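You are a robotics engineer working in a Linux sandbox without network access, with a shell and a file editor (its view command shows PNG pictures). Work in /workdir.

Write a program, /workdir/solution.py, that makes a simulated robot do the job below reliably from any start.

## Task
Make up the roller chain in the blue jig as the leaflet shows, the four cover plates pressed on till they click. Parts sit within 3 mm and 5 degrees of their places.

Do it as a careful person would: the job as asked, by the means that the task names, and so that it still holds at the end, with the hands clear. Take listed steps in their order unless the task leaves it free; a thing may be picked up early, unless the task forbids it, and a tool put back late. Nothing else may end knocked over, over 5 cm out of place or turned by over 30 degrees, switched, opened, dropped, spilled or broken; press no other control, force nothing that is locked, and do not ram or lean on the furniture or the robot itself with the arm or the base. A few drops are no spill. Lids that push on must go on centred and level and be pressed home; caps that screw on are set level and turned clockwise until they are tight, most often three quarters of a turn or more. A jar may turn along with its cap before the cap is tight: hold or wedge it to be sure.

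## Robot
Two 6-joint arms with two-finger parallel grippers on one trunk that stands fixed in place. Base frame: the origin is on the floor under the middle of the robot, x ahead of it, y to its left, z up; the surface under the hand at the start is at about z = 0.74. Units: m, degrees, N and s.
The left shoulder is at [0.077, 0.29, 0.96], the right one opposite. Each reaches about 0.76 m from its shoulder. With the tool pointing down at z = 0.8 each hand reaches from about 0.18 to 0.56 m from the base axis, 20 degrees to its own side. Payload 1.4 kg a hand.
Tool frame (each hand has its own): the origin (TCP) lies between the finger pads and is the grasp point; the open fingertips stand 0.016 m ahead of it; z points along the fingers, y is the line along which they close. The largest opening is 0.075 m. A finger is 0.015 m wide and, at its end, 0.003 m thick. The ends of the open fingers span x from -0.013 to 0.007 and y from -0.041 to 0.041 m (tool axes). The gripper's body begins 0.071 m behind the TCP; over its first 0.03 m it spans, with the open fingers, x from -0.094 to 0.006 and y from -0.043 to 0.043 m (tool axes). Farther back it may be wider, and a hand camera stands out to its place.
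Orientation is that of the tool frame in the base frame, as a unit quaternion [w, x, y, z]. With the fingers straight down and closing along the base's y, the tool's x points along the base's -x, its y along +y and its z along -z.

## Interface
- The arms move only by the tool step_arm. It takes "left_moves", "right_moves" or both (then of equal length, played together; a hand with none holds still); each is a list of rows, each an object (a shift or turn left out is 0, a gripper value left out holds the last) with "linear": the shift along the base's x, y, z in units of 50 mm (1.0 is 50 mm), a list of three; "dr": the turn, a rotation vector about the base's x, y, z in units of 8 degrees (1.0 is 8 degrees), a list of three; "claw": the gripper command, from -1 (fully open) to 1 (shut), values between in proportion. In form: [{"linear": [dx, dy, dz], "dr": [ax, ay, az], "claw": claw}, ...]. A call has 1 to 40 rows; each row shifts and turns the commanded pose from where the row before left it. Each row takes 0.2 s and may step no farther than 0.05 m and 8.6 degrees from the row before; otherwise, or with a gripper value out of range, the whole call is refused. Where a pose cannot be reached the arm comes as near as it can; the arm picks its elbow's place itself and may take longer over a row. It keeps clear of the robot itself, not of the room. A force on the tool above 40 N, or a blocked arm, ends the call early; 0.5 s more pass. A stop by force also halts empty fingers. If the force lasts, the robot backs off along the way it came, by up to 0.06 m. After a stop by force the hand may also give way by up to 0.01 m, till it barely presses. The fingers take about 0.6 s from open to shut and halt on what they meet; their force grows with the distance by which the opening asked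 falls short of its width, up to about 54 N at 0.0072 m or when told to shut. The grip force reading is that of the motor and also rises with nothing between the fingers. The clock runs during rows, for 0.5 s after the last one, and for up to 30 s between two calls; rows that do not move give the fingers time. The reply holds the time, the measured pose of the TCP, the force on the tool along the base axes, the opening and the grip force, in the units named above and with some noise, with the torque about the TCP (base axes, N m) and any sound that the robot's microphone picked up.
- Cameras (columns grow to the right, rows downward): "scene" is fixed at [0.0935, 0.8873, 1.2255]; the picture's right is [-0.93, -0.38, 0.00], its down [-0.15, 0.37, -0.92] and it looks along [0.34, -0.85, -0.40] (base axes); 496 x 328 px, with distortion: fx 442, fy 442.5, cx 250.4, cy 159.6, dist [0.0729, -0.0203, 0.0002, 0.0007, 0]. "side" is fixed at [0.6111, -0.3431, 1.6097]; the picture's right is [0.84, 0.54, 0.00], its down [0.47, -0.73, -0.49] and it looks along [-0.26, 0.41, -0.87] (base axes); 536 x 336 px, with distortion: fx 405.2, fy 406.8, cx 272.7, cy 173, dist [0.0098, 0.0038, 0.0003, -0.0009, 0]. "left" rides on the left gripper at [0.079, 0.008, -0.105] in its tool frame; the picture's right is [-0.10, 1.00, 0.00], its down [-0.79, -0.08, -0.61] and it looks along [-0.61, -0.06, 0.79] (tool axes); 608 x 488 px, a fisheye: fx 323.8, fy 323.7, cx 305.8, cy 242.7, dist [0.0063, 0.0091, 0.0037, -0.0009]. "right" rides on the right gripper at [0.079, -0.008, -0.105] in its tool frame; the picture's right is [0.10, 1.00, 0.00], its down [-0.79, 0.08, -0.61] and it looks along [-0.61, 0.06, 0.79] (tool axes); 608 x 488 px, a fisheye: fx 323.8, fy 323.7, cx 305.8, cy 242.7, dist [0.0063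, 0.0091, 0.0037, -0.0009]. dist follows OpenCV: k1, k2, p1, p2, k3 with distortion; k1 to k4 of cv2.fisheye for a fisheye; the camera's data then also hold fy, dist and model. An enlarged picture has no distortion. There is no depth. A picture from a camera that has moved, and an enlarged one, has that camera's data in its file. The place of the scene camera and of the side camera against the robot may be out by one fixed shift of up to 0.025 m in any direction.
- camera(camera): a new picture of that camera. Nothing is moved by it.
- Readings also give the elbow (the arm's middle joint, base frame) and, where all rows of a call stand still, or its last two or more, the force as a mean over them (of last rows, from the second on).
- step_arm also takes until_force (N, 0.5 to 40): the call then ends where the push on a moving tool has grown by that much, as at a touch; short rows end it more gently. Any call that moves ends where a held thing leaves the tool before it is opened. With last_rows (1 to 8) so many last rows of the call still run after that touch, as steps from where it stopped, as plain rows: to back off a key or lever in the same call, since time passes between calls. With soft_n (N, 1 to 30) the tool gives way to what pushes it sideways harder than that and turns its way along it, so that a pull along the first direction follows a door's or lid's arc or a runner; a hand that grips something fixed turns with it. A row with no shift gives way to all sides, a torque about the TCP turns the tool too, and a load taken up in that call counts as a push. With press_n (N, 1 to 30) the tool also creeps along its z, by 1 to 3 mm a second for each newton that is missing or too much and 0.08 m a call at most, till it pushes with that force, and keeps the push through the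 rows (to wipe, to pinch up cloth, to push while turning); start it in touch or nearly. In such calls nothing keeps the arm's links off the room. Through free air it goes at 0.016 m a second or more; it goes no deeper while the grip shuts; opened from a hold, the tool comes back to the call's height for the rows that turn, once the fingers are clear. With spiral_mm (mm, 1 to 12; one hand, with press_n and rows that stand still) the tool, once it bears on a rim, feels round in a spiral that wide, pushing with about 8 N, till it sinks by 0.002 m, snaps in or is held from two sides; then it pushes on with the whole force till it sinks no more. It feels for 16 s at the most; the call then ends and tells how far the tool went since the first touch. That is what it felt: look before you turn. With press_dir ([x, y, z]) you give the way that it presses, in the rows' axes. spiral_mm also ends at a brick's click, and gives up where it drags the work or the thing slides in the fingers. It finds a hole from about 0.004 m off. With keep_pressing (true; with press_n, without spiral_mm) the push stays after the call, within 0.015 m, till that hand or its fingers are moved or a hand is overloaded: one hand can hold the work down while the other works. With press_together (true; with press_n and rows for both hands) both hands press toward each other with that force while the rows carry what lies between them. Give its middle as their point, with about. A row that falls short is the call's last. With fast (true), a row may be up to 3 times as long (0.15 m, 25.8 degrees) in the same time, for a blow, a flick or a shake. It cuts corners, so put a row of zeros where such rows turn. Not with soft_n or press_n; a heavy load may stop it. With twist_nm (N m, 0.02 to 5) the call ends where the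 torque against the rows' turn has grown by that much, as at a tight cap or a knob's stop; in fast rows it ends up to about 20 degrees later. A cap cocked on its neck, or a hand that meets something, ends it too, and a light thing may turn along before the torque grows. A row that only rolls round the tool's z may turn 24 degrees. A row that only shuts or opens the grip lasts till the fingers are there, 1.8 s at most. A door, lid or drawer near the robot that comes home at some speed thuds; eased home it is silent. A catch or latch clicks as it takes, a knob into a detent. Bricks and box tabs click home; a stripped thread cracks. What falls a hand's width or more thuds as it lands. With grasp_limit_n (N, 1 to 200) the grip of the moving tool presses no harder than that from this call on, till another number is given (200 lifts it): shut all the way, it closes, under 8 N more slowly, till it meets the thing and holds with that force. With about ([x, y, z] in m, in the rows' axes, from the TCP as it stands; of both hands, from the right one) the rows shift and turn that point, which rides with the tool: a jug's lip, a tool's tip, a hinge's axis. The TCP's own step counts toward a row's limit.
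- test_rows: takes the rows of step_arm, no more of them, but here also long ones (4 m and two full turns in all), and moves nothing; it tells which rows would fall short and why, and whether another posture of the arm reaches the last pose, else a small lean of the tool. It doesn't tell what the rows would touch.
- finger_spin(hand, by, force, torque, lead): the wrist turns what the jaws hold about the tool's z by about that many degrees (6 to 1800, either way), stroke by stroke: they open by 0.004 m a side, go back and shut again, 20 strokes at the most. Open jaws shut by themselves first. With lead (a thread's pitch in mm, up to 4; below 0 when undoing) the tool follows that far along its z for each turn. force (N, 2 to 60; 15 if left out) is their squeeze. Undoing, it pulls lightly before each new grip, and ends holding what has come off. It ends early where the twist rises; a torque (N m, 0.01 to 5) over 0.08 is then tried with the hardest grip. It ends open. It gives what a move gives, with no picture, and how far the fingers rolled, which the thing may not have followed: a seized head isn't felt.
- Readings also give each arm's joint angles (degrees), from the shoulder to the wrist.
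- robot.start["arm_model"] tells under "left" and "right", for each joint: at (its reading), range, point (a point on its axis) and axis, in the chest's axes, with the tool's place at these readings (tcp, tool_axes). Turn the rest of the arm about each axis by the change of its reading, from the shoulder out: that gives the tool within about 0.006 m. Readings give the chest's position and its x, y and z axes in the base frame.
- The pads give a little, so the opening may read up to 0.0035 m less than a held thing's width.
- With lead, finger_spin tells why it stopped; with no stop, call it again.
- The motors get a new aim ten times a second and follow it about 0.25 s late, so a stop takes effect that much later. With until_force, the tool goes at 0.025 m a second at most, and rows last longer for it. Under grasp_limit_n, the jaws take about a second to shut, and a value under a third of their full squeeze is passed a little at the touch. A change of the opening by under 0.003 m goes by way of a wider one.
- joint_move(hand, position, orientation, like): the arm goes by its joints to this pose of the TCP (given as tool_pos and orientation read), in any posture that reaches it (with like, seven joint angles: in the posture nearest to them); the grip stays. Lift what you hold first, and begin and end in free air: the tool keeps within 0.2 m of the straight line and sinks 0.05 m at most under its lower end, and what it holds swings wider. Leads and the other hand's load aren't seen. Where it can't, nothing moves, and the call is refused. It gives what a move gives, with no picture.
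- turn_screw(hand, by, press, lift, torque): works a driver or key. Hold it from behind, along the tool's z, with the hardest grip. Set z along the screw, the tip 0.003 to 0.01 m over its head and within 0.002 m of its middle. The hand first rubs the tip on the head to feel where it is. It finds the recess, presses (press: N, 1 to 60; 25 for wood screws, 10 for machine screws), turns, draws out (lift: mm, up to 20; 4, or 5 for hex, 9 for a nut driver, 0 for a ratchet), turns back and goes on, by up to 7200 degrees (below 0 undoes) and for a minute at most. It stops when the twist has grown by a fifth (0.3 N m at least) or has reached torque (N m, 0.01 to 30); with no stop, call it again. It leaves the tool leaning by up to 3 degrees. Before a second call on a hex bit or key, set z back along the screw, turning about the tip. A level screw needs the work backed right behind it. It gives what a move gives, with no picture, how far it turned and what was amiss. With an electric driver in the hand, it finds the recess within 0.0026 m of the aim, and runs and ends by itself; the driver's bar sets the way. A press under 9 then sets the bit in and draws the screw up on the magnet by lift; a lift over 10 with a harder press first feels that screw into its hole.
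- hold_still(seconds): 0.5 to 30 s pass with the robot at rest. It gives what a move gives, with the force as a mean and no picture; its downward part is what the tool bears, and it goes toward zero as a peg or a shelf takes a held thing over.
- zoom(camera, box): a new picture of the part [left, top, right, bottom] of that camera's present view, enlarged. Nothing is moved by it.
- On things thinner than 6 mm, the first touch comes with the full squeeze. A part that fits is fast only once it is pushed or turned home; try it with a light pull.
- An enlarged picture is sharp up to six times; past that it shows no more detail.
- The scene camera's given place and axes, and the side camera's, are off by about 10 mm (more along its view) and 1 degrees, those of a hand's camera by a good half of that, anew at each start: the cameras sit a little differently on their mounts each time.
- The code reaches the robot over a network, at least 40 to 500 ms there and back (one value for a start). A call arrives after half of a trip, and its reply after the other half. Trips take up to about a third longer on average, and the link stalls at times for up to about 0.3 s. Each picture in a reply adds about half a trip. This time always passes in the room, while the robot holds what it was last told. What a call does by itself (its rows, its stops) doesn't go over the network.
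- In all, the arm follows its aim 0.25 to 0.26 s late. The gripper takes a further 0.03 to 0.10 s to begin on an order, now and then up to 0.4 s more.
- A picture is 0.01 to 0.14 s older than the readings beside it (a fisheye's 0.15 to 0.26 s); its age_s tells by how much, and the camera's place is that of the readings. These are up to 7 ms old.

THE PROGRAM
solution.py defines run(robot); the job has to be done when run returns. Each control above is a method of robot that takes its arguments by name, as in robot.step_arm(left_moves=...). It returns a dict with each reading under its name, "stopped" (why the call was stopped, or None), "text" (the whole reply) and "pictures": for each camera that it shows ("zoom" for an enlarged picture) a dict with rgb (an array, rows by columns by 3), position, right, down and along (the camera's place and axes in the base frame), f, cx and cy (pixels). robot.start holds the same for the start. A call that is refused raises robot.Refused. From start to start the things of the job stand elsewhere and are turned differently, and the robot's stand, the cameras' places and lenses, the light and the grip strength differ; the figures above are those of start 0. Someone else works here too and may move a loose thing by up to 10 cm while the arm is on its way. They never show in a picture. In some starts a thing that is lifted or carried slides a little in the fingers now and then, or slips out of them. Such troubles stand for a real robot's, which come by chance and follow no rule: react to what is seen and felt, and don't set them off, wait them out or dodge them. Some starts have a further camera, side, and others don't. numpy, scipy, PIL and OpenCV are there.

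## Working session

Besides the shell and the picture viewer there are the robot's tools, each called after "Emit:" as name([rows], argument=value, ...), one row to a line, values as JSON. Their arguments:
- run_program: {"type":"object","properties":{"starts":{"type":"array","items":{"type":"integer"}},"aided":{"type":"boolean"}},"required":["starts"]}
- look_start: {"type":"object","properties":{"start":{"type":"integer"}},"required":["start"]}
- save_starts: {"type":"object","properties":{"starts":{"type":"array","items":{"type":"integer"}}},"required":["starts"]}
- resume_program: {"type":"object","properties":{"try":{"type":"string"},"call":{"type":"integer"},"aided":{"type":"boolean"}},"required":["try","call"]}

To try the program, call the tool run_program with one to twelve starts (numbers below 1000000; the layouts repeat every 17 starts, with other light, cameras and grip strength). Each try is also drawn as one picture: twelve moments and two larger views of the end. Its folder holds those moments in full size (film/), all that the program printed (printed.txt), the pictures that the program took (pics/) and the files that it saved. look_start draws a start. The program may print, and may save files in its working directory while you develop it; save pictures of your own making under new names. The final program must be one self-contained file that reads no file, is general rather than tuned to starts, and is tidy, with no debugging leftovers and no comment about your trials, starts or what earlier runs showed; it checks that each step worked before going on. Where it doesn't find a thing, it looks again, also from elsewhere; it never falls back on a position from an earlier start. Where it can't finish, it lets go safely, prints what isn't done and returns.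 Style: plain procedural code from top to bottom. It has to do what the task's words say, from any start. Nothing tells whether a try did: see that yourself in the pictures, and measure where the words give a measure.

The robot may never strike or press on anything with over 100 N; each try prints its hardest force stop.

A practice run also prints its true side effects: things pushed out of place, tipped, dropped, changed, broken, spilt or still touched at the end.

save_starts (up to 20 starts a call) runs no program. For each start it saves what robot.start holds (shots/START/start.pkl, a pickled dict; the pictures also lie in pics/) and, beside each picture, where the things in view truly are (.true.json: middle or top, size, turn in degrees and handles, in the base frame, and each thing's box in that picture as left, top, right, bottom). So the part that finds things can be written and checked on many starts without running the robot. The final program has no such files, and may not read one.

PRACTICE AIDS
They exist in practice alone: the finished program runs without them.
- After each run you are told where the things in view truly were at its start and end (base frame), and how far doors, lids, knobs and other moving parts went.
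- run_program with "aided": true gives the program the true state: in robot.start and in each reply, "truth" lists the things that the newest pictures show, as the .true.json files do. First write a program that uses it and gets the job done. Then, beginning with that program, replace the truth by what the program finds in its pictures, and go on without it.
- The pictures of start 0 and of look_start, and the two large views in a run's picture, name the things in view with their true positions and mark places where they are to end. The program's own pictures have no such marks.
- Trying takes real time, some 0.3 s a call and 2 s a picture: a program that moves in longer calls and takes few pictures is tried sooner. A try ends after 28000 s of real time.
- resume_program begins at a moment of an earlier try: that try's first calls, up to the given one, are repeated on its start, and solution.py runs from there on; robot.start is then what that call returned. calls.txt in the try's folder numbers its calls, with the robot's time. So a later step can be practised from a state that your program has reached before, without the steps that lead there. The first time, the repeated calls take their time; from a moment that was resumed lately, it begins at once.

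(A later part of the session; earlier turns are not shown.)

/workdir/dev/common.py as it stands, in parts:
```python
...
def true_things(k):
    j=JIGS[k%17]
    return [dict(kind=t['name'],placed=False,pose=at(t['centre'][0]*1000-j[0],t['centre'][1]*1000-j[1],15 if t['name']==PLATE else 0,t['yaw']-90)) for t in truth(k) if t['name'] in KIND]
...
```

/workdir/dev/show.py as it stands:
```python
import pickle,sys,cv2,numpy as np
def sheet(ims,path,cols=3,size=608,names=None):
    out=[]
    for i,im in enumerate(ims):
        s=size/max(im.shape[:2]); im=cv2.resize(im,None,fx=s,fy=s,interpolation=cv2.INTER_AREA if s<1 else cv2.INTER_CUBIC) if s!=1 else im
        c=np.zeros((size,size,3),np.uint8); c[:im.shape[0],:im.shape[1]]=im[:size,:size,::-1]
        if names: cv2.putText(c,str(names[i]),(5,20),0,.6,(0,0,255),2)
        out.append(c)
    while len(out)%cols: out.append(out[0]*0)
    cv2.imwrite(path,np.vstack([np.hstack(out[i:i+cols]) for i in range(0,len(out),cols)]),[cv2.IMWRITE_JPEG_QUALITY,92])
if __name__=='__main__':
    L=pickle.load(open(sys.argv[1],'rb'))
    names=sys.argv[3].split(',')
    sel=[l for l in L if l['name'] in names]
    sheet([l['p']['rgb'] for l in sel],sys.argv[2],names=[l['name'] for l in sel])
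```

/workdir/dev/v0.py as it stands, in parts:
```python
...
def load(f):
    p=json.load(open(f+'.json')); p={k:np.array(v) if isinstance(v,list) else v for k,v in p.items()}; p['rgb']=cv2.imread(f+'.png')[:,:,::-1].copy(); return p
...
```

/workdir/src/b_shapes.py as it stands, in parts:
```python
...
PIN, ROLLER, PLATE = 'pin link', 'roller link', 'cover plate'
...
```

View /workdir/dev/a.jpg

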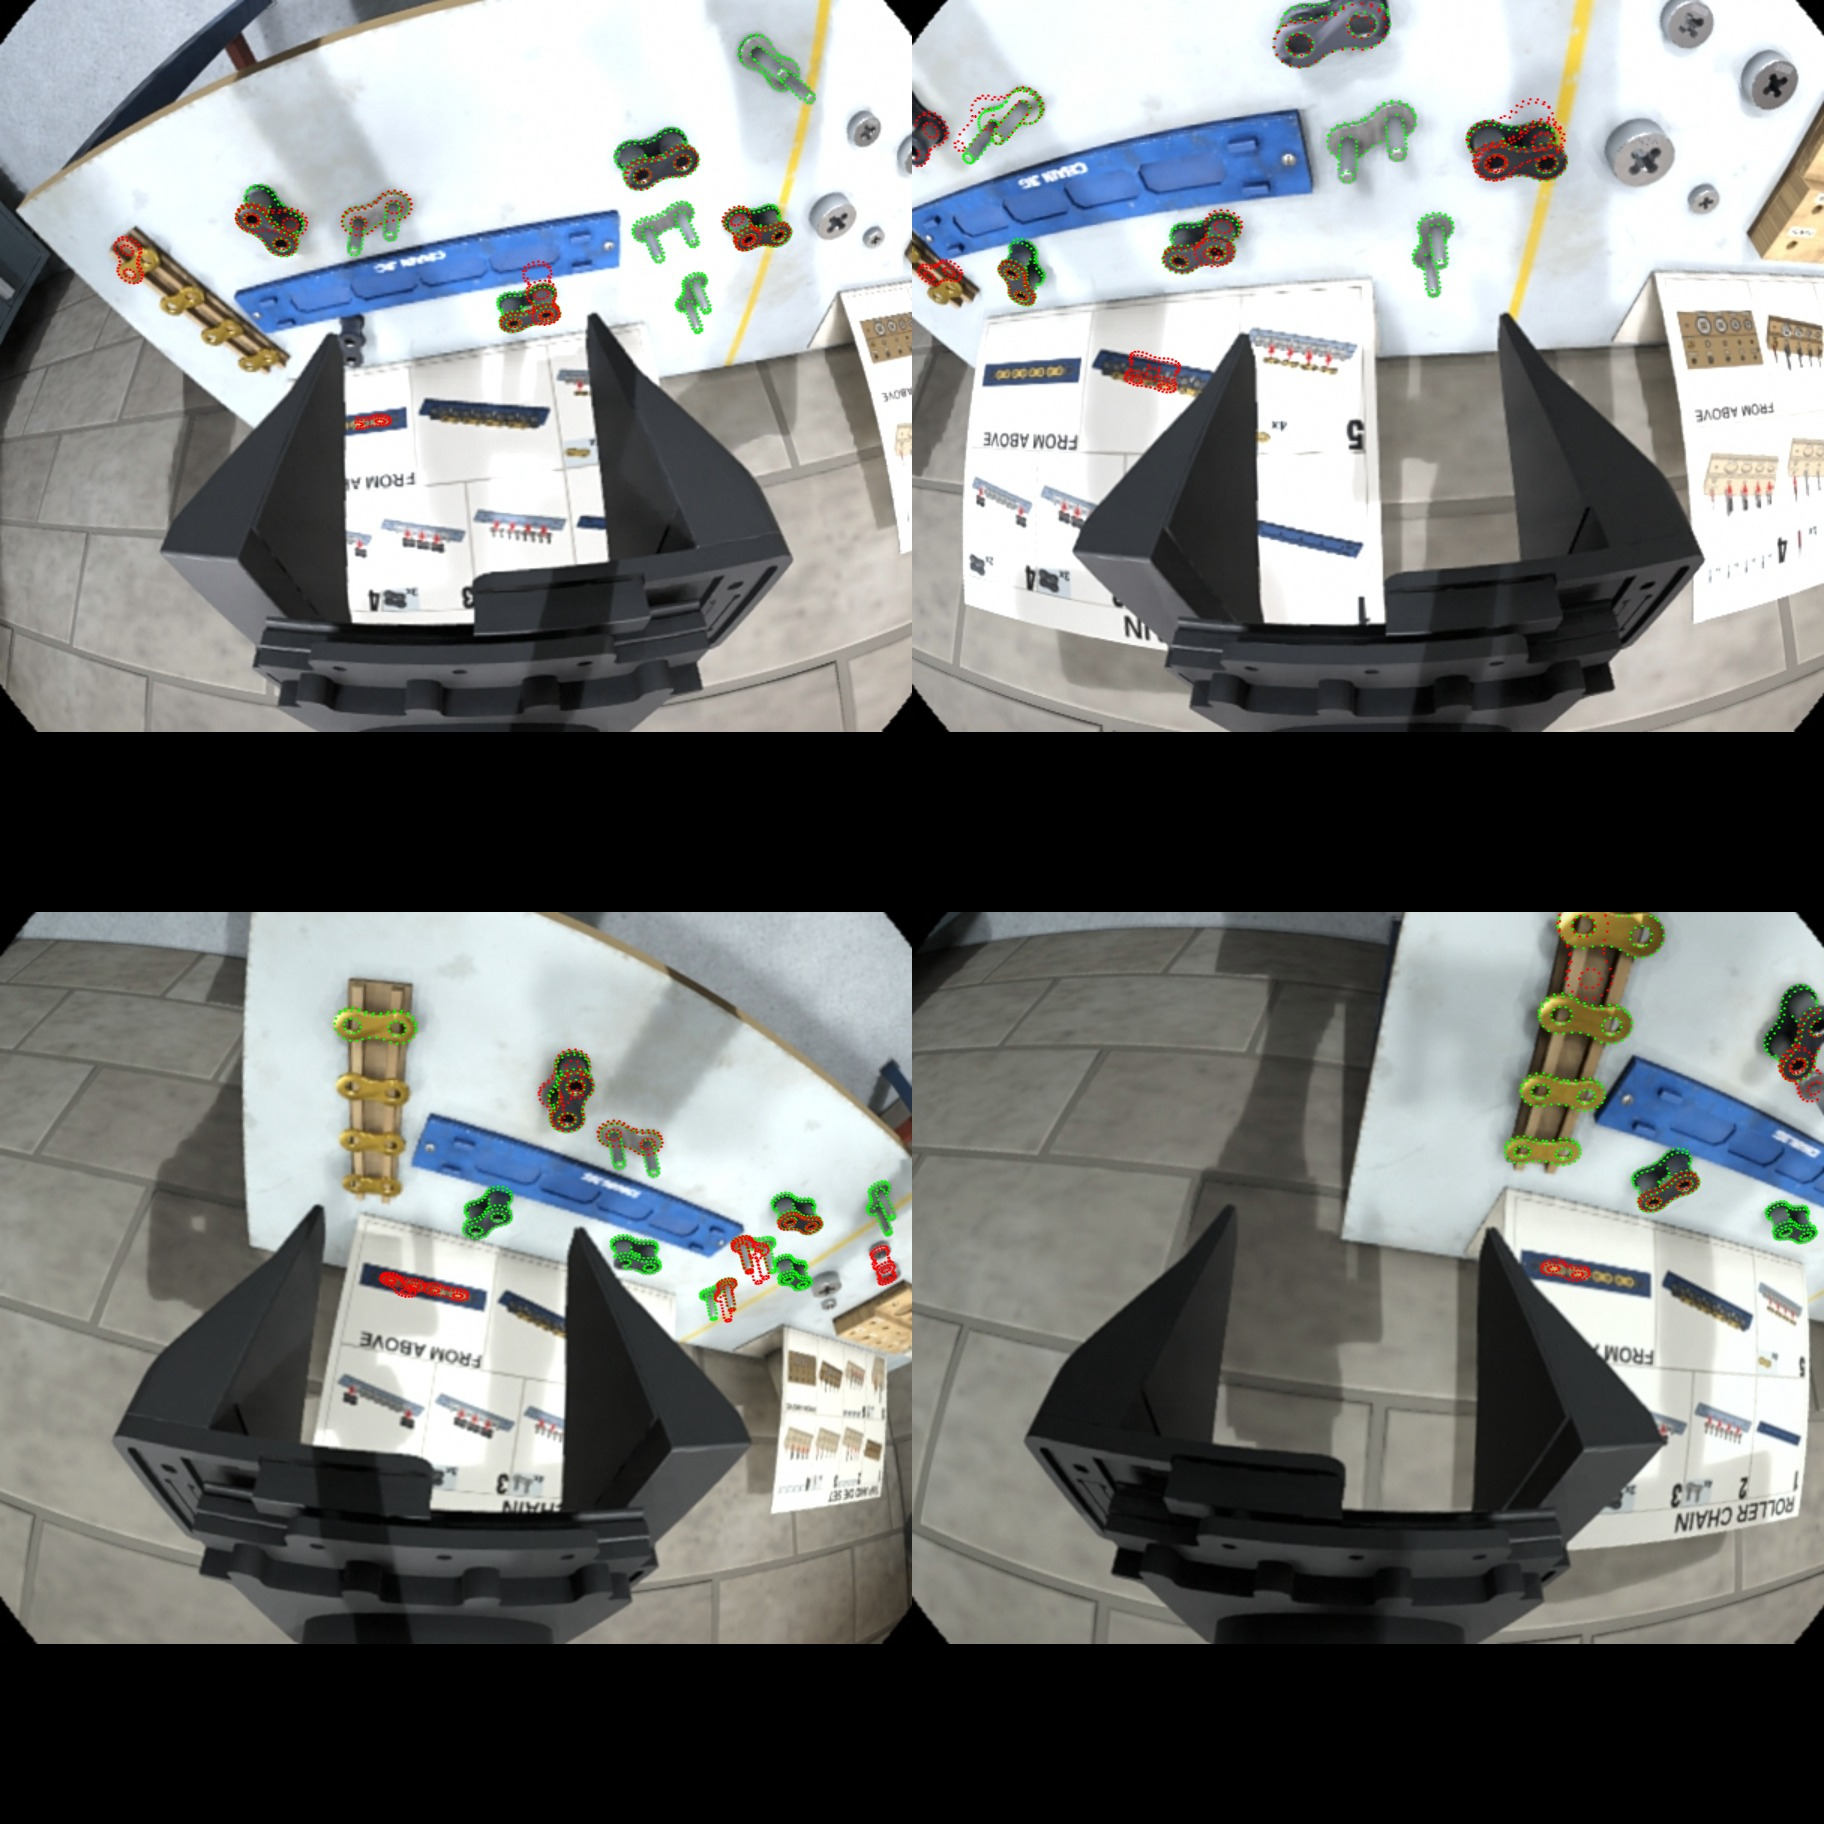

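```bash
cd /workdir; ls runs/009_start2/pics | head -8; cat runs/009_start2/pics/$(ls runs/009_start2/pics | grep json | sed -n 6p) | head -c 600; echo; sed -n 1,4p runs/009_start2/calls.txt | cut -c1-200; python3 - <<'EOF'
exec(open('/workdir/dev/common.py').read())
P=np.array([t['pose'][:2,3] for k in range(17) for t in true_things(k) if t['kind']!=PLATE]); print(P.min(0),P.max(0), np.sort(P[:,0])[:12])
P=np.array([t['pose'][:2,3] for k in range(17) for t in true_things(k) if t['kind']==PLATE]); print(P.min(0),P.max(0))
print([int(min(t['pose'][0,3] for t in true_things(k))) for k in range(17)])
L=pickle.load(open('/workdir/runs/009_start2/log.pkl','rb')); print(L[3]['r']['text']); print(L[3]['p']['position']*1000,L[3]['p']['right']*1000)
EOF
```

```text
000_left.json
000_left.png
000_right.json
000_right.png
000_scene.json
000_scene.png
000_side.json
000_side.png
{"position": [0.3621, 0.2862, 1.0018], "right": [0.0869, 0.9952, 0.0453], "down": [0.4562, -0.0802, 0.8863], "along": [0.8856, -0.0564, -0.461], "f": 323.8, "cx": 305.8, "cy": 242.7, "fy": 323.7, "dist": [0.0063, 0.0091, 0.0037, -0.0009], "model": "fisheye", "age_s": 0.239}
1 2.4 s step_arm
2 4.3 s step_arm
3 4.4 s camera
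4 6.7 s step_arm
[-190.00 -294.00] [ 201.00  367.00] [-190.00 -181.00 -179.00 -179.00 -177.00 -176.00 -171.00 -170.00 -167.00 -167.00 -166.00 -166.00]
[-166.00 -293.00] [ 120.00 -200.00]
[-179, -162, -151, -177, -142, -181, -190, -179, -162, -166, -163, -167, -171, -151, -159, -176, -151]
time: 6.7
left_tool_pos: [0.4782, 0.28, 0.9391]
left_orientation: [0.216, 0.0, 0.976, 0.002]
left_contact_force: [-2.8, -0.2, -1.3]
left_mean force: [-4.88, 0.35, -1.39]
left_wrist_torque: [-0.01, 0.0, -0.03]
left_gripper_width: 0.0747
left_grasp_force: 0.1
left_joint angles: [3.0, 19.3, 0.0, 92.1, 43.7, 91.5, 2.7]
left_elbow: [0.1675, 0.2924, 1.2101]
right_tool_pos: [0.2997, -0.3505, 0.9316]
right_orientation: [0.003, 0.002, 1.0, -0.003]
right_contact_force: [0.0, 0.3, 0.4]
right_mean force: [-0.46, 0.4, 0.57]
right_wrist_torque: [-0.04, 0.03, -0.02]
right_gripper_width: 0.0751
right_grasp_force: 0.0
right_joint angles: [-9.9, 4.2, 0.0, 111.2, 64.2, 90.3, -9.8]
right_elbow: [0.0985, -0.3048, 1.2236]
left joints allow a turn about the tool's z of: [120.0, -120.0]
chest position: [0.0001, -0.0, 0.96]
chest axes: [[1.0, 0.0, 0.0], [0.0, 1.0, 0.0], [0.0, 0.0, 1.0]]
[  362.10   286.20  1001.80] [  86.90  995.20   45.30]
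```

```bash
cd /workdir; ls; ls src dev runs; wc -l src/*.py; cat src/a_geometry.py src/b_shapes.py
```

```text
dev
pics
runs
shots
solution.py
src
start0
dev:
a.jpg
an1.py
an2.py
an3.py
an4.py
an5.py
an6.py
an7.py
an8.py
b.jpg
common.py
det.pkl
e1.py
e2.py
e3.py
e4.py
e5.py
e6.py
geo.py
j14.jpg
j17.jpg
j2.jpg
j6.jpg
jigpos.py
lib0.py
m_left.jpg
m_right.jpg
m_scene.jpg
m_side.jpg
mont.py
out.txt
partviews.pkl
show.py
sight.pkl
t.py
t2.py
t3.py
v0.py
z_jigend2.png
z_pin.png
z_plate.png
z_roller2.png

runs:
002_start1
003_start2
004_start2
005_start2
006_start19
006_start2
007_start14
007_start17
007_start2
007_start6
008_start2
008_start20
009_start14
009_start17
009_start2
009_start6

src:
a_geometry.py
b_shapes.py
c_camera.py
d_calibration.py
   94 src/a_geometry.py
  137 src/b_shapes.py
  182 src/c_camera.py
  127 src/d_calibration.py
  540 total
"""Makes up the roller chain in the blue jig. Lengths are in mm, angles in degrees, poses are 4x4 matrices."""
import cv2
import numpy as np
from numpy.linalg import inv, norm
from scipy.spatial.transform import Rotation

HANDS = ('left', 'right')
UP = np.array([0., 0., 1.])


# ---------------------------------------------------------------- poses

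def rot(turn):
    return cv2.Rodrigues(np.radians(np.array(turn, float)))[0]


def turn_of(R):
    return np.degrees(Rotation.from_matrix(R[:3, :3]).as_rotvec())


def pose(R, p):
    T = np.eye(4)
    T[:3, :3], T[:3, 3] = R, p
    return T


def at(x, y, z, yaw=0):
    return pose(rot([0, 0, yaw]), [x, y, z])


def apply(T, points):
    return np.asarray(points) @ T[:3, :3].T + T[:3, 3]


def unit(v):
    return v / (norm(v, axis=-1, keepdims=True) + 1e-12)


def yaw_of(T):
    return np.degrees(np.arctan2(-T[0, 1], T[1, 1]))


def nudged(T, step, pivot=None):
    """T shifted by step[:3] and turned by step[3:] about the pivot (its own origin if none is given)."""
    pivot = T[:3, 3] if pivot is None else pivot
    R = rot(step[3:])
    return pose(R, pivot + step[:3] - R @ pivot) @ T


def gap(A, B):
    """The step that takes pose A to pose B."""
    return np.r_[B[:3, 3] - A[:3, 3], turn_of(B[:3, :3] @ A[:3, :3].T)]


def raised(T, height):
    return at(0, 0, height) @ T


def hand_pose(p, yaw, tilt):
    """Yaw 0 has the camera toward the robot; tilt leans the fingers away from the camera's side."""
    return pose(rot([0, 0, yaw]) @ rot([0, 180 - tilt, 0]), p)


# ---------------------------------------------------------------- the arms

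SHOULDER = {'left': np.array([60., 300., 960.]), 'right': np.array([60., -300., 960.])}
UPPER_ARM, FOREARM = 264., 252.3


def arm(hand, T):
    """For a tool pose: the joint angles, a point on each joint's axis, the axes, and the arm's stretch."""
    x, z = T[:3, 0], T[:3, 2]
    wrist = T[:3, 3] - 166.5 * z - 43.4 * x
    out = unit((wrist - SHOULDER[hand]) * [1, 1, 0])
    across = np.array([-out[1], out[0], 0])
    link = unit(z - (z @ across) * across)
    shoulder, knuckle = SHOULDER[hand] + 20 * out, wrist - 74 * link
    span = knuckle - shoulder
    stretch = norm(span)
    bend = np.arccos(np.clip((stretch ** 2 - UPPER_ARM ** 2 - FOREARM ** 2) / (2 * UPPER_ARM * FOREARM), -1, 1))
    lean = np.arctan2(span @ out, span[2]) - np.arctan2(FOREARM * np.sin(bend), UPPER_ARM + FOREARM * np.cos(bend))
    elbow = shoulder + UPPER_ARM * (np.sin(lean) * out + np.cos(lean) * UP)
    bend += np.radians(13.8)
    normal = np.cross(across, link)
    joints = np.degrees([np.arctan2(out[1], out[0]), lean, bend,
                         np.arctan2(link @ out, link[2]) % (2 * np.pi) - lean - bend,
                         np.arcsin(z @ across), np.arctan2(np.cross(normal, x) @ z, normal @ x)])
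    points = np.array([SHOULDER[hand], shoulder, elbow, knuckle, wrist, wrist])
    return joints, points, np.array([UP, across, across, across, -normal, z]), stretch


def tool_reading(reply, hand):
    w, x, y, z = reply[hand + '_orientation']
    return pose(Rotation.from_quat([x, y, z, w]).as_matrix(), 1000 * np.array(reply[hand + '_tool_pos']))


# ---------------------------------------------------------------- shapes
# A thing's frame has its origin under its middle and y along its length; the jig's frame is the world's.
# An edge model has one row for each point on an edge: the point, and the edge's direction there.

PIN, ROLLER, PLATE = 'pin link', 'roller link', 'cover plate'
HEIGHT = {PIN: 39.5, ROLLER: 28.8, PLATE: 4.}
POCKETS = (-96., -32., 32., 96.)
POCKET_FLOOR, JIG_TOP, REST_TOP = 6.1, 10., 15.


def loop(xy, z):
    along = unit(np.roll(xy, -1, 0) - np.roll(xy, 1, 0))
    return np.c_[xy, np.full(len(xy), z), along, np.zeros(len(xy))]


def ring(y, z, radius, count=20):
    angles = (np.arange(count) + .5) * 2 * np.pi / count
    return loop(np.c_[radius * np.cos(angles), y + radius * np.sin(angles)], z)


def line(a, b, count):
    a, b = np.array(a, float), np.array(b, float)
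    return np.c_[a + (np.arange(count)[:, None] + .5) / count * (b - a), np.tile(unit(b - a), (count, 1))]


def polygon(corners, z, counts):
    return np.vstack([line([*a, z], [*b, z], counts[i % len(counts)])
                      for i, (a, b) in enumerate(zip(corners, corners[1:] + corners[:1]))])


def rectangle(x0, x1, y0, y1, z, counts):
    return polygon([(x0, y0), (x1, y0), (x1, y1), (x0, y1)], z, counts)


def octagon(y, half_x, half_y, cut, z):
    half = [(half_x, half_y - cut), (half_x - cut, half_y), (cut - half_x, half_y), (-half_x, half_y - cut)]
    return polygon([(s * a, y + s * b) for s in (1, -1) for a, b in half], z, [3, 4, 3, 6])


def figure_eight(z, lobe=12.92, waist=9.12):
    """The outline that all side plates of the chain share."""
    fillet = (16 ** 2 + waist ** 2 - lobe ** 2) / (2 * (lobe - waist))
    joint = np.arctan2(16, waist + fillet)
    u = (np.arange(4) + .5) / 4 * joint
    v = (np.arange(11) + .5) / 11 * (np.pi / 2 + joint) - joint
    quarter = np.r_[np.c_[waist + fillet * (1 - np.cos(u)), fillet * np.sin(u)],
                    np.c_[lobe * np.cos(v), 16 + lobe * np.sin(v)]]
    half = np.r_[quarter, quarter[::-1] * [-1, 1]]
    return loop(np.r_[half, -half], z)


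def faces(outline, eye):
    """Which points of an anticlockwise outline have their outer wall turned to the eye."""
    return ((eye[:2] - outline[:, :2]) * np.c_[outline[:, 4], -outline[:, 3]]).sum(1) > 0


def flanks(y, radius, z0, z1, eye, count):
    """The two lines that bound an upright cylinder as seen from the eye."""
    toward, spread = np.arctan2(eye[1] - y, eye[0]), np.arccos(min(1, radius / np.hypot(eye[1] - y, eye[0])))
    feet = [(radius * np.cos(a), y + radius * np.sin(a)) for a in (toward - spread, toward + spread)]
    return [line([*foot, z0], [*foot, z1], count) for foot in feet]


def cylinders(kind, T=np.eye(4)):
    """A part's bulk as upright cylinders: x, y, radius, bottom, top."""
    def plate(z0, z1):
        return [(s * y, r, z0, z1) for s in (1, -1) for y, r in ((16, 13), (8, 10.2), (3, 9.2))]
    top = HEIGHT[kind]
    rows = plate(0, 4.7 if kind == ROLLER else 3.8)
    if kind == PIN:
        rows += [(y, 5.15, 3, top - .5) for y in (-16, 16)]
    if kind == ROLLER:
        rows += plate(24.1, 28.7) + [(y, 9.5, 4, 25) for y in (-16, 16)]
    y, radius, z0, z1 = np.array(rows, float).T
    middle = apply(T, np.c_[0 * y, y, (z0 + z1) / 2])
    return np.c_[middle[:, :2], radius, middle[:, 2] - (z1 - z0) / 2, middle[:, 2] + (z1 - z0) / 2]


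def hidden(points, eye, solids, shrink=.45):
    """Which points have one of the cylinders between them and the eye."""
    start, way = points[:, None], (eye - points)[:, None]
    low, high = [(level - start[..., 2]) / np.maximum(way[..., 2], 1e-6)
                 for level in (solids[:, 3] + shrink, solids[:, 4] - shrink)]
    low = np.maximum(low, 0)
    offset = solids[:, :2] - start[..., :2]
    nearest = np.clip((offset * way[..., :2]).sum(-1) / ((way[..., :2] ** 2).sum(-1) + 1e-9), low, high)
    return ((low < high) & (norm(offset - nearest[..., None] * way[..., :2], axis=-1) < solids[:, 2] - shrink)).any(1)


def part_edges(kind, eye):
    """The edges that a part shows to an eye (given in the part's frame); rounded edges lie a little inside."""
    near = faces(figure_eight(0), eye)
    edges = [figure_eight(.2)[near], figure_eight(4.7 if kind == ROLLER else 3.73)]
    if kind == ROLLER:
        edges += [figure_eight(28.65), figure_eight(24.1)[near]]
    for y in (-16, 16):
        if kind == PIN:
            edges += flanks(y, 5.15, 6, 36, eye, 12) + [ring(y, 39.5, 3.88, 14), ring(y, 3.8, 5.15, 12)]
        if kind == ROLLER:
            edges += flanks(y, 9.5, 5.5, 23.5, eye, 7) + [ring(y, 28.65, 6.55)]
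        if kind == PLATE:
            edges += [ring(y, 3.73, 6.1)]
    return np.vstack(edges)


def jig_outline(eye):
    outline = rectangle(-29.9, 29.9, -179.2, 179.2, JIG_TOP, [16, 70])
    outline[faces(outline, eye), 2] = 0
    return outline


def jig_edges(eye):
    """The jig's outline, its screws, and of each pocket the near rim and the foot of the far wall."""
    edges = [jig_outline(eye), ring(-169.25, 11.1, 4.2, 10), ring(169.25, 11.1, 4.2, 10)]
    for y in POCKETS:
        rim, floor = octagon(y, 14.1, 30.35, 6.2, JIG_TOP), octagon(y, 13.9, 29.85, 6.05, POCKET_FLOOR)
        edges.append(np.where(faces(rim, eye)[:, None], rim, floor))
    return np.vstack(edges)


def finger_edges(width):
    """The outline of both fingers' ends as the hand's camera sees it, in the tool's frame."""
    outline = np.array([(-47.3, 1.5, -35), (-28.6, .6, -10), (-16.8, 0, 3), (-5.9, 0, 16), (5, 0, 16), (5, 2.2, 16),
                        (7, 2.3, 10), (7.3, 3.6, 3), (7.3, 4.9, -6), (9.1, 8.6, -22), (10.5, 18, -45)]) + [0, width / 2, 0]
    return np.vstack([line(a * side, b * side, count) for side in ([1, 1, 1], [1, -1, 1])
                      for a, b, count in zip(outline, outline[1:], (6, 6, 8, 6, 3, 5, 5, 5, 6, 6))])


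def finger_bulk(width):
    """For each finger, points on its edges, in the tool's frame."""
    levels = np.array([(16, -6, 5, 2.5), (10, -11, 7, 3), (3, -17, 7, 4), (-8, -27, 7.5, 5.5), (-22, -38, 9, 9), (-40, -55, 10, 17),
                       (-56, -94, 11, 23)])
    finger = np.array([(x, width / 2 + y, z) for z, back, front, thick in levels
                       for x in np.linspace(back, front, 5) for y in (0, thick)])
    return finger, finger * [1, -1, 1]
```

```bash
cd /workdir; cat src/c_camera.py src/d_calibration.py
```

```text
# ---------------------------------------------------------------- pictures

def given_camera_pose(picture):
    return pose(np.array([picture['right'], picture['down'], picture['along']]).T, 1000 * picture['position'])


def pixels(picture, points):
    """Where points, given in the camera's axes, appear in a fisheye picture or an enlarged one."""
    x, y, z = np.moveaxis(points, -1, 0)
    if picture.get('model') == 'fisheye':
        r = np.hypot(x, y) + 1e-9
        angle = np.arctan2(r, z)
        scale = angle * np.polyval([*picture['dist'][::-1], 1], angle * angle) / r
    else:
        scale = 1 / np.maximum(z, 1e-3)
    return np.stack([picture['f'] * x * scale + picture['cx'],
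                     picture.get('fy', picture['f']) * y * scale + picture['cy']], -1)


def sample(image, uv):
    """The image's values at these pixel places; zero outside it."""
    flat = uv.reshape(-1, 2).astype(np.float32)
    padded = np.resize(flat, (len(flat) // 512 + 1, 512, 2))
    values = cv2.remap(image, padded, None, cv2.INTER_LINEAR)
    return values.reshape(-1, *image.shape[2:])[:len(flat)].reshape(*uv.shape[:-1], *image.shape[2:])


def prepared(picture, camera):
    """The picture with its camera's pose in the world and the images that the searches work on."""
    smooth = cv2.GaussianBlur(picture['rgb'].astype(np.float32), (0, 0), .7)
    return dict(picture, pose=camera, smooth=smooth, clear=np.ones(smooth.shape[:2], np.uint8))


def mask_gripper(picture, mount, width):
    """Strikes what the fingers and the gripper's body cover, and the picture's rim, from its clear part."""
    body = np.array([(x, y, -56) for x in (-94, -40, 11) for y in np.linspace(-62, 62, 9)] + [(0, -62, -100), (0, 62, -100)])
    for bulk in (*finger_bulk(width), body):
        in_camera = apply(inv(mount), bulk)
        hull = cv2.convexHull(pixels(picture, in_camera[in_camera[:, 2] > 10]).round().astype(np.int32))
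        cv2.fillConvexPoly(picture['clear'], hull, 0)
    picture['clear'] = cv2.erode(picture['clear'], np.ones((5, 5), np.uint8), borderValue=0)


def project(picture, T, edges):
    """Pixel places of the edges of a thing at pose T, and the normals of the edges in the picture."""
    C = inv(picture['pose']) @ T
    points = apply(C, edges[..., :3])
    uv = pixels(picture, points)
    along = unit(pixels(picture, points + .1 * edges[..., 3:] @ C[:3, :3].T) - uv)
    return uv, along[..., ::-1] * [-1, 1]


def eye_in(picture, T):
    return apply(inv(T), picture['pose'][:3, 3])


def visible(picture, T, edges, solids):
    points = apply(T, edges[:, :3])
    in_camera = apply(inv(picture['pose']), points)
    seen = (sample(picture['clear'], pixels(picture, in_camera)) > 0) & (in_camera[:, 2] > 10)
    if len(solids):
        seen[seen] = ~hidden(points[seen], picture['pose'][:3, 3], solids)
    return edges[seen]


def edge_peaks(image, uv, normals, reach):
    """The steps in the image along each normal: how far off they lie, and their strength from 0 to 1."""
    steps = np.arange(-reach - 2, reach + 3)
    lines = uv[:, None] + steps[:, None] * normals[:, None]
    along = (normals[:, ::-1] * [1, -1])[:, None]
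    values = np.mean([sample(image, lines + k * along) for k in (-1.2, 0, 1.2)], 0).reshape(len(uv), len(steps), -1)
    slope = norm(values[:, 2:] - values[:, :-2], axis=-1) / 2
    before, here, after = slope[:, :-2], slope[:, 1:-1], slope[:, 2:]
    peak = (here >= before) & (here > after)
    offsets = steps[2:-2] + np.where(peak, .5 * (before - after) / np.minimum(before - 2 * here + after, -1e-9), 0)
    contrast = here / (norm(values[:, 2:-2], axis=-1) + 50)
    return offsets, peak * contrast ** 2 / (contrast ** 2 + .03 ** 2)


def fit(picture, T, edges_at, spread, widths, pivot=None, image='smooth', step=np.zeros(6)):
    """Moves a thing from pose T till its edges lie on the picture's.

    edges_at(pose) gives the visible edges; spread is the covariance of the step (see nudged) that is expected, and
    widths are the distances in pixels over which edges attract in each round. Gives the pose, the step to it, that
    step's covariance and the share of the edges that were found."""
    prior, start = inv(spread), T
    pivot = T[:3, 3] if pivot is None else pivot
    for width in widths:
        T = nudged(start, step, pivot)
        edges = edges_at(T)
        if len(edges) < 20:
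            return dict(pose=start, step=np.zeros(6), spread=spread, score=0., count=0)
        uv, normals = project(picture, T, edges)
        offsets, strength = edge_peaks(picture[image], uv, normals, int(3 * width) + 2)
        slopes = np.stack([((project(picture, nudged(start, step + d, pivot), edges)[0] - uv) * normals).sum(1) / .01
                           for d in .01 * np.eye(6)], 1)
        change = np.zeros(6)
        for _ in range(5):
            match = strength * np.exp(-.5 * ((offsets - (slopes @ change)[:, None]) / width) ** 2)
            total = match.sum(1)
            weighted = slopes.T * (total / (total + .15) / (2 * width) ** 2)
            information = weighted @ slopes + prior
            change = np.linalg.solve(information, weighted @ ((match * offsets).sum(1) / (total + 1e-9)) - prior @ step)
        step = step + change
    return dict(pose=nudged(start, step, pivot), step=step, spread=inv(information), score=match.max(1).mean(),
                count=len(edges))


def sigmas(*values):
    return np.diag(np.square(values, dtype=float))


def fit_part(picture, kind, T, spread, widths, solids=np.zeros((0, 5))):
    def edges_at(P):
        return visible(picture, P, part_edges(kind, eye_in(picture, P)), np.vstack([solids, cylinders(kind, P)]))
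    return fit(picture, T, edges_at, spread, widths, apply(T, [0, 0, HEIGHT[kind] / 2]))


# ---------------------------------------------------------------- finding parts

def edge_field(picture, blur):
    """For each pixel, its edge strength times the cosine and sine of twice the edge's direction."""
    gx, gy = [cv2.Sobel(picture['smooth'], cv2.CV_32F, *order, scale=1 / 8) for order in ((1, 0), (0, 1))]
    floor = (.035 * (norm(picture['smooth'], axis=-1) + 50)) ** 2
    field = np.stack([(gx * gx - gy * gy).sum(-1), 2 * (gx * gy).sum(-1)], -1)
    field *= (picture['clear'] / ((gx * gx + gy * gy).sum(-1) + floor))[..., None]
    return cv2.GaussianBlur(field.astype(np.float32), (0, 0), blur)


def lobe_edges(kind):
    """What one end of a part shows, whichever way the part is turned, to an eye on the side of +x."""
    top = HEIGHT[kind]
    foot = ring(0, 1.5, 13, 14)
    foot = foot[foot[:, 0] > -5]
    if kind == PIN:
        return np.vstack([foot, ring(0, top - .5, 4.5, 6), *flanks(0, 5, 8, top - 2, np.array([1e3, 0]), 5)])
    if kind == ROLLER:
        return np.vstack([foot[foot[:, 0] > 3], ring(0, top, 13, 12), ring(0, top, 6, 8)])
    return np.vstack([ring(0, top / 2, 13, 12), ring(0, top, 5.5, 10)])


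def candidates(picture, kind, z, area, cell, most):
    """The likeliest poses of upright parts of a kind at height z in an area (x0, x1, y0, y1): two ends a pitch apart."""
    x, y = np.meshgrid(np.arange(area[0], area[1], cell), np.arange(area[2], area[3], cell))
    places, eye = np.stack([x, y, 0 * x + z], -1), picture['pose'][:3, 3]
    in_camera = apply(inv(picture['pose']), places + [0, 0, HEIGHT[kind] / 2])
    seen = (sample(picture['clear'], pixels(picture, in_camera)) > 0) & (in_camera[..., 2] > 10)
    if not seen.any():
        return []
    field = edge_field(picture, max(.6, .5 * cell * picture['f'] / np.median(norm(in_camera[seen], axis=1))))
    toward = unit((eye - places[seen]) * [1, 1, 0])
    axes = np.stack([toward, np.cross(UP, toward), 0 * toward + UP], 1)
    model, ends = lobe_edges(kind), np.zeros(x.shape, np.float32)
    for edge in model:
        uv, n = project(picture, np.eye(4), np.c_[places[seen] + edge[:3] @ axes, edge[3:] @ axes])
        ends[seen] += (sample(field, uv) * np.c_[n[:, 0] ** 2 - n[:, 1] ** 2, 2 * n[:, 0] * n[:, 1]]).sum(1) / len(model)
    peaks = np.argwhere((ends == cv2.dilate(ends, np.ones((5, 5), np.uint8))) & (ends > .15))[:, ::-1]
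    yaws = np.arange(0, 360, 3.)
    reach = 32 / cell * np.c_[-np.sin(np.radians(yaws)), np.cos(np.radians(yaws))]
    found = []
    for peak in peaks:
        other = sample(ends, peak + reach)
        i = other.argmax()
        middle = np.array([area[0], area[2]]) + cell * (peak + reach[i] / 2)
        found.append((min(ends[peak[1], peak[0]], 1.5 * other[i]) + other[i], at(*middle, z, yaws[i])))
    best = []
    for score, T in sorted(found, key=lambda item: -item[0]):
        if score > .3 and len(best) < most and all(norm(gap(T, B)[:3]) > 6 for B in best):
            best.append(T)
    return best


def colour_of(picture, kind, T):
    """The median colour of a part's upper face, as a share of the picture's bright tones."""
    face = figure_eight(HEIGHT[kind] if kind != PIN else 3.5)[:, :3] * [.75, .9, 1]
    face = visible(picture, T, face, cylinders(kind, T))
    if not len(face):
        return np.zeros(3)
    white = np.percentile(picture['smooth'][::4, ::4].reshape(-1, 3), 80, axis=0)
    return np.median(sample(picture['smooth'], pixels(picture, apply(inv(picture['pose']) @ T, face))), 0) / white


# ---------------------------------------------------------------- where the hands truly are
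# The readings are some degrees off. Each hand keeps an estimate of its errors (six joint offsets, four sags under
# the arm's weight, the place of its base against the jig, the seat of its tool), which each sight of the jig improves.

ERROR_SIZES = np.r_[[2.] * 6, [1.] * 4, 20, 20, 8, .5, .5, 4, [1.5] * 3, [.6] * 3]
UNEXPLAINED = sigmas(1., 1., 1., .25, .25, .25)
TABLE_IN_BASE = 740.


def new_hand(name, start):
    reading, picture = tool_reading(start, name), start['pictures'][name]
    mount = inv(reading) @ given_camera_pose(picture)
    return dict(name=name, command=reading, reading=reading, width=1000 * start[name + '_gripper_width'],
                given_mount=mount, mount=mount, lens=picture, origin=at(0, 0, -TABLE_IN_BASE),
                errors=np.zeros(len(ERROR_SIZES)), spread=sigmas(*ERROR_SIZES))


def true_tool(hand, reading, errors=None):
    """The tool's pose in the world when the arm gives this reading."""
    errors = hand['errors'] if errors is None else errors
    _, points, axes, _ = arm(hand['name'], reading)
    centres = np.array([points[1:3].mean(0), points[2:4].mean(0), points[4], apply(reading, [-30, 0, -80])])
    angles = errors[:6].copy()
    for i, usual in zip((1, 2, 3, 4), (1000, 500, 150, 70)):
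        lever = [1.5, 1., .8, .8][i - 1:] @ (centres[i - 1:] - points[i])
        angles[i] += errors[5 + i] * (lever[0] * axes[i, 1] - lever[1] * axes[i, 0]) / usual
    T = reading @ nudged(np.eye(4), errors[16:])
    for i in reversed(range(6)):
        T = nudged(T, np.r_[0, 0, 0, angles[i] * axes[i]], points[i])
    return nudged(hand['origin'] @ T, errors[10:16], np.zeros(3))


def reading_for(hand, T):
    """The reading at which the tool is truly at T."""
    reading = inv(hand['origin']) @ T
    for _ in range(4):
        reading = reading @ inv(true_tool(hand, reading)) @ T
    return reading


def hand_picture(hand, raw):
    """A picture of the hand's camera, placed in the world."""
    reading = given_camera_pose(raw) @ inv(hand['given_mount'])
    picture = prepared(dict(raw, reading=reading), true_tool(hand, reading) @ hand['mount'])
    mask_gripper(picture, hand['mount'], hand['width'])
    return picture


def fit_mount(hand, raw):
    """Finds the fingers in a picture, and so the camera's true place on the hand."""
    picture, edges = prepared(raw, hand['given_mount']), finger_edges(hand['width'])
    picture['dark'] = np.minimum(picture['smooth'], 130)
    tries = [fit(picture, np.eye(4), lambda T: edges, sigmas(5, 5, 5, .5, .5, .5), (5, 3, 2, 1.5, 1, 1), image='dark',
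                 step=np.r_[hand['given_mount'][:3, :2] @ [across, down], 0, 0, 0])
             for across in (-5, 0, 5) for down in (-5, 0, 5)]
    best = max(tries, key=lambda result: result['score'])
    if best['score'] > .5:
        hand['mount'] = inv(best['pose']) @ hand['given_mount']
    return best


def blueness(picture):
    red, green, blue = np.moveaxis(picture['smooth'], -1, 0)
    return 200 * np.clip(((blue - red) / (blue + red + 20) - .12) / .2, 0, 1) * (blue > 1.1 * green)


def place_jig_roughly(hand, picture):
    """Sets the hand's world on the blue bar that the picture shows; False if it shows none."""
    x, y = np.meshgrid(np.arange(-900, 900, 3.), np.arange(-900, 900, 3.))
    in_camera = apply(inv(picture['pose']), np.stack([x, y, 0 * x + 7], -1))
    blue = (sample(blueness(picture), pixels(picture, in_camera)) > 100) & (in_camera[..., 2] > 10)
    count, labels = cv2.connectedComponents(cv2.morphologyEx(blue.astype(np.uint8), cv2.MORPH_CLOSE, np.ones((5, 5))))
    for label in range(1, count):
        middle, size, angle = cv2.minAreaRect(np.c_[x[labels == label], y[labels == label]].astype(np.float32))
        if 300 < max(size) < 440 and 40 < min(size) < 100:
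            yaw = (angle + (90 if size[0] > size[1] else 0) + 90) % 180 - 90
            hand['origin'] = inv(at(*middle, 0, yaw)) @ hand['origin']
            return True
    return False


def bulk_of(things):
    return np.vstack([np.zeros((0, 5))] + [cylinders(thing['kind'], thing['pose']) for thing in things])


def sight_jig(hand, picture, things):
    """Fits the jig, with the parts that lie in it, and improves the hand's errors by it.

    Gives the jig's pose as this picture shows it (the picture's own pose is improved too), or None."""
    def camera(errors):
        return true_tool(hand, picture['reading'], errors) @ hand['mount']

    def outline_at(T):
        return visible(picture, T, jig_outline(eye_in(picture, T)), solids)

    def edges_at(T):
        edges = [jig_edges(eye_in(picture, T))]
        for thing in (thing for thing in things if thing['placed']):
            own = part_edges(thing['kind'], eye_in(picture, T @ thing['pose']))
            own = np.c_[apply(thing['pose'], own[:, :3]), own[:, 3:] @ thing['pose'][:3, :3].T]
            edges.append(own[own[:, 2] > JIG_TOP])
        return visible(dict(picture, pose=inv(T) @ picture['pose']), np.eye(4), np.vstack(edges), solids)

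    solids, picture['blue'] = bulk_of(things), blueness(picture)
    for _ in range(3):
        picture['pose'] = camera(hand['errors'])
        pivot = apply(picture['pose'], [0, 0, 130])
        lever = at(*pivot)
        slopes = np.stack([gap(lever, camera(hand['errors'] + d) @ inv(picture['pose']) @ lever) / .01
                           for d in .01 * np.eye(len(ERROR_SIZES))], 1)
        expected = slopes @ hand['spread'] @ slopes.T + UNEXPLAINED
        rough = fit(picture, np.eye(4), outline_at, expected, (12, 8, 5, 3), pivot, 'blue')
        fine = max((fit(picture, np.eye(4), edges_at, expected, (4, 3, 2, 1.5, 1, 1), pivot, step=step)
                    for step in (rough['step'], np.zeros(6))), key=lambda result: result['score'])
        picture['fine'] = fine
        if fine['score'] < .4 or fine['count'] < 80:
            return None
        gain = hand['spread'] @ slopes.T @ inv(expected)
        hand['errors'] = hand['errors'] - gain @ fine['step']
        if norm(fine['step'] * [1, 1, 1, 4, 4, 4]) < 8:
            break
    hand['spread'] = hand['spread'] + gain @ (fine['spread'] - expected) @ gain.T
    in_camera = inv(picture['pose']) @ fine['pose']
    picture['pose'] = camera(hand['errors'])
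    return picture['pose'] @ in_camera
```

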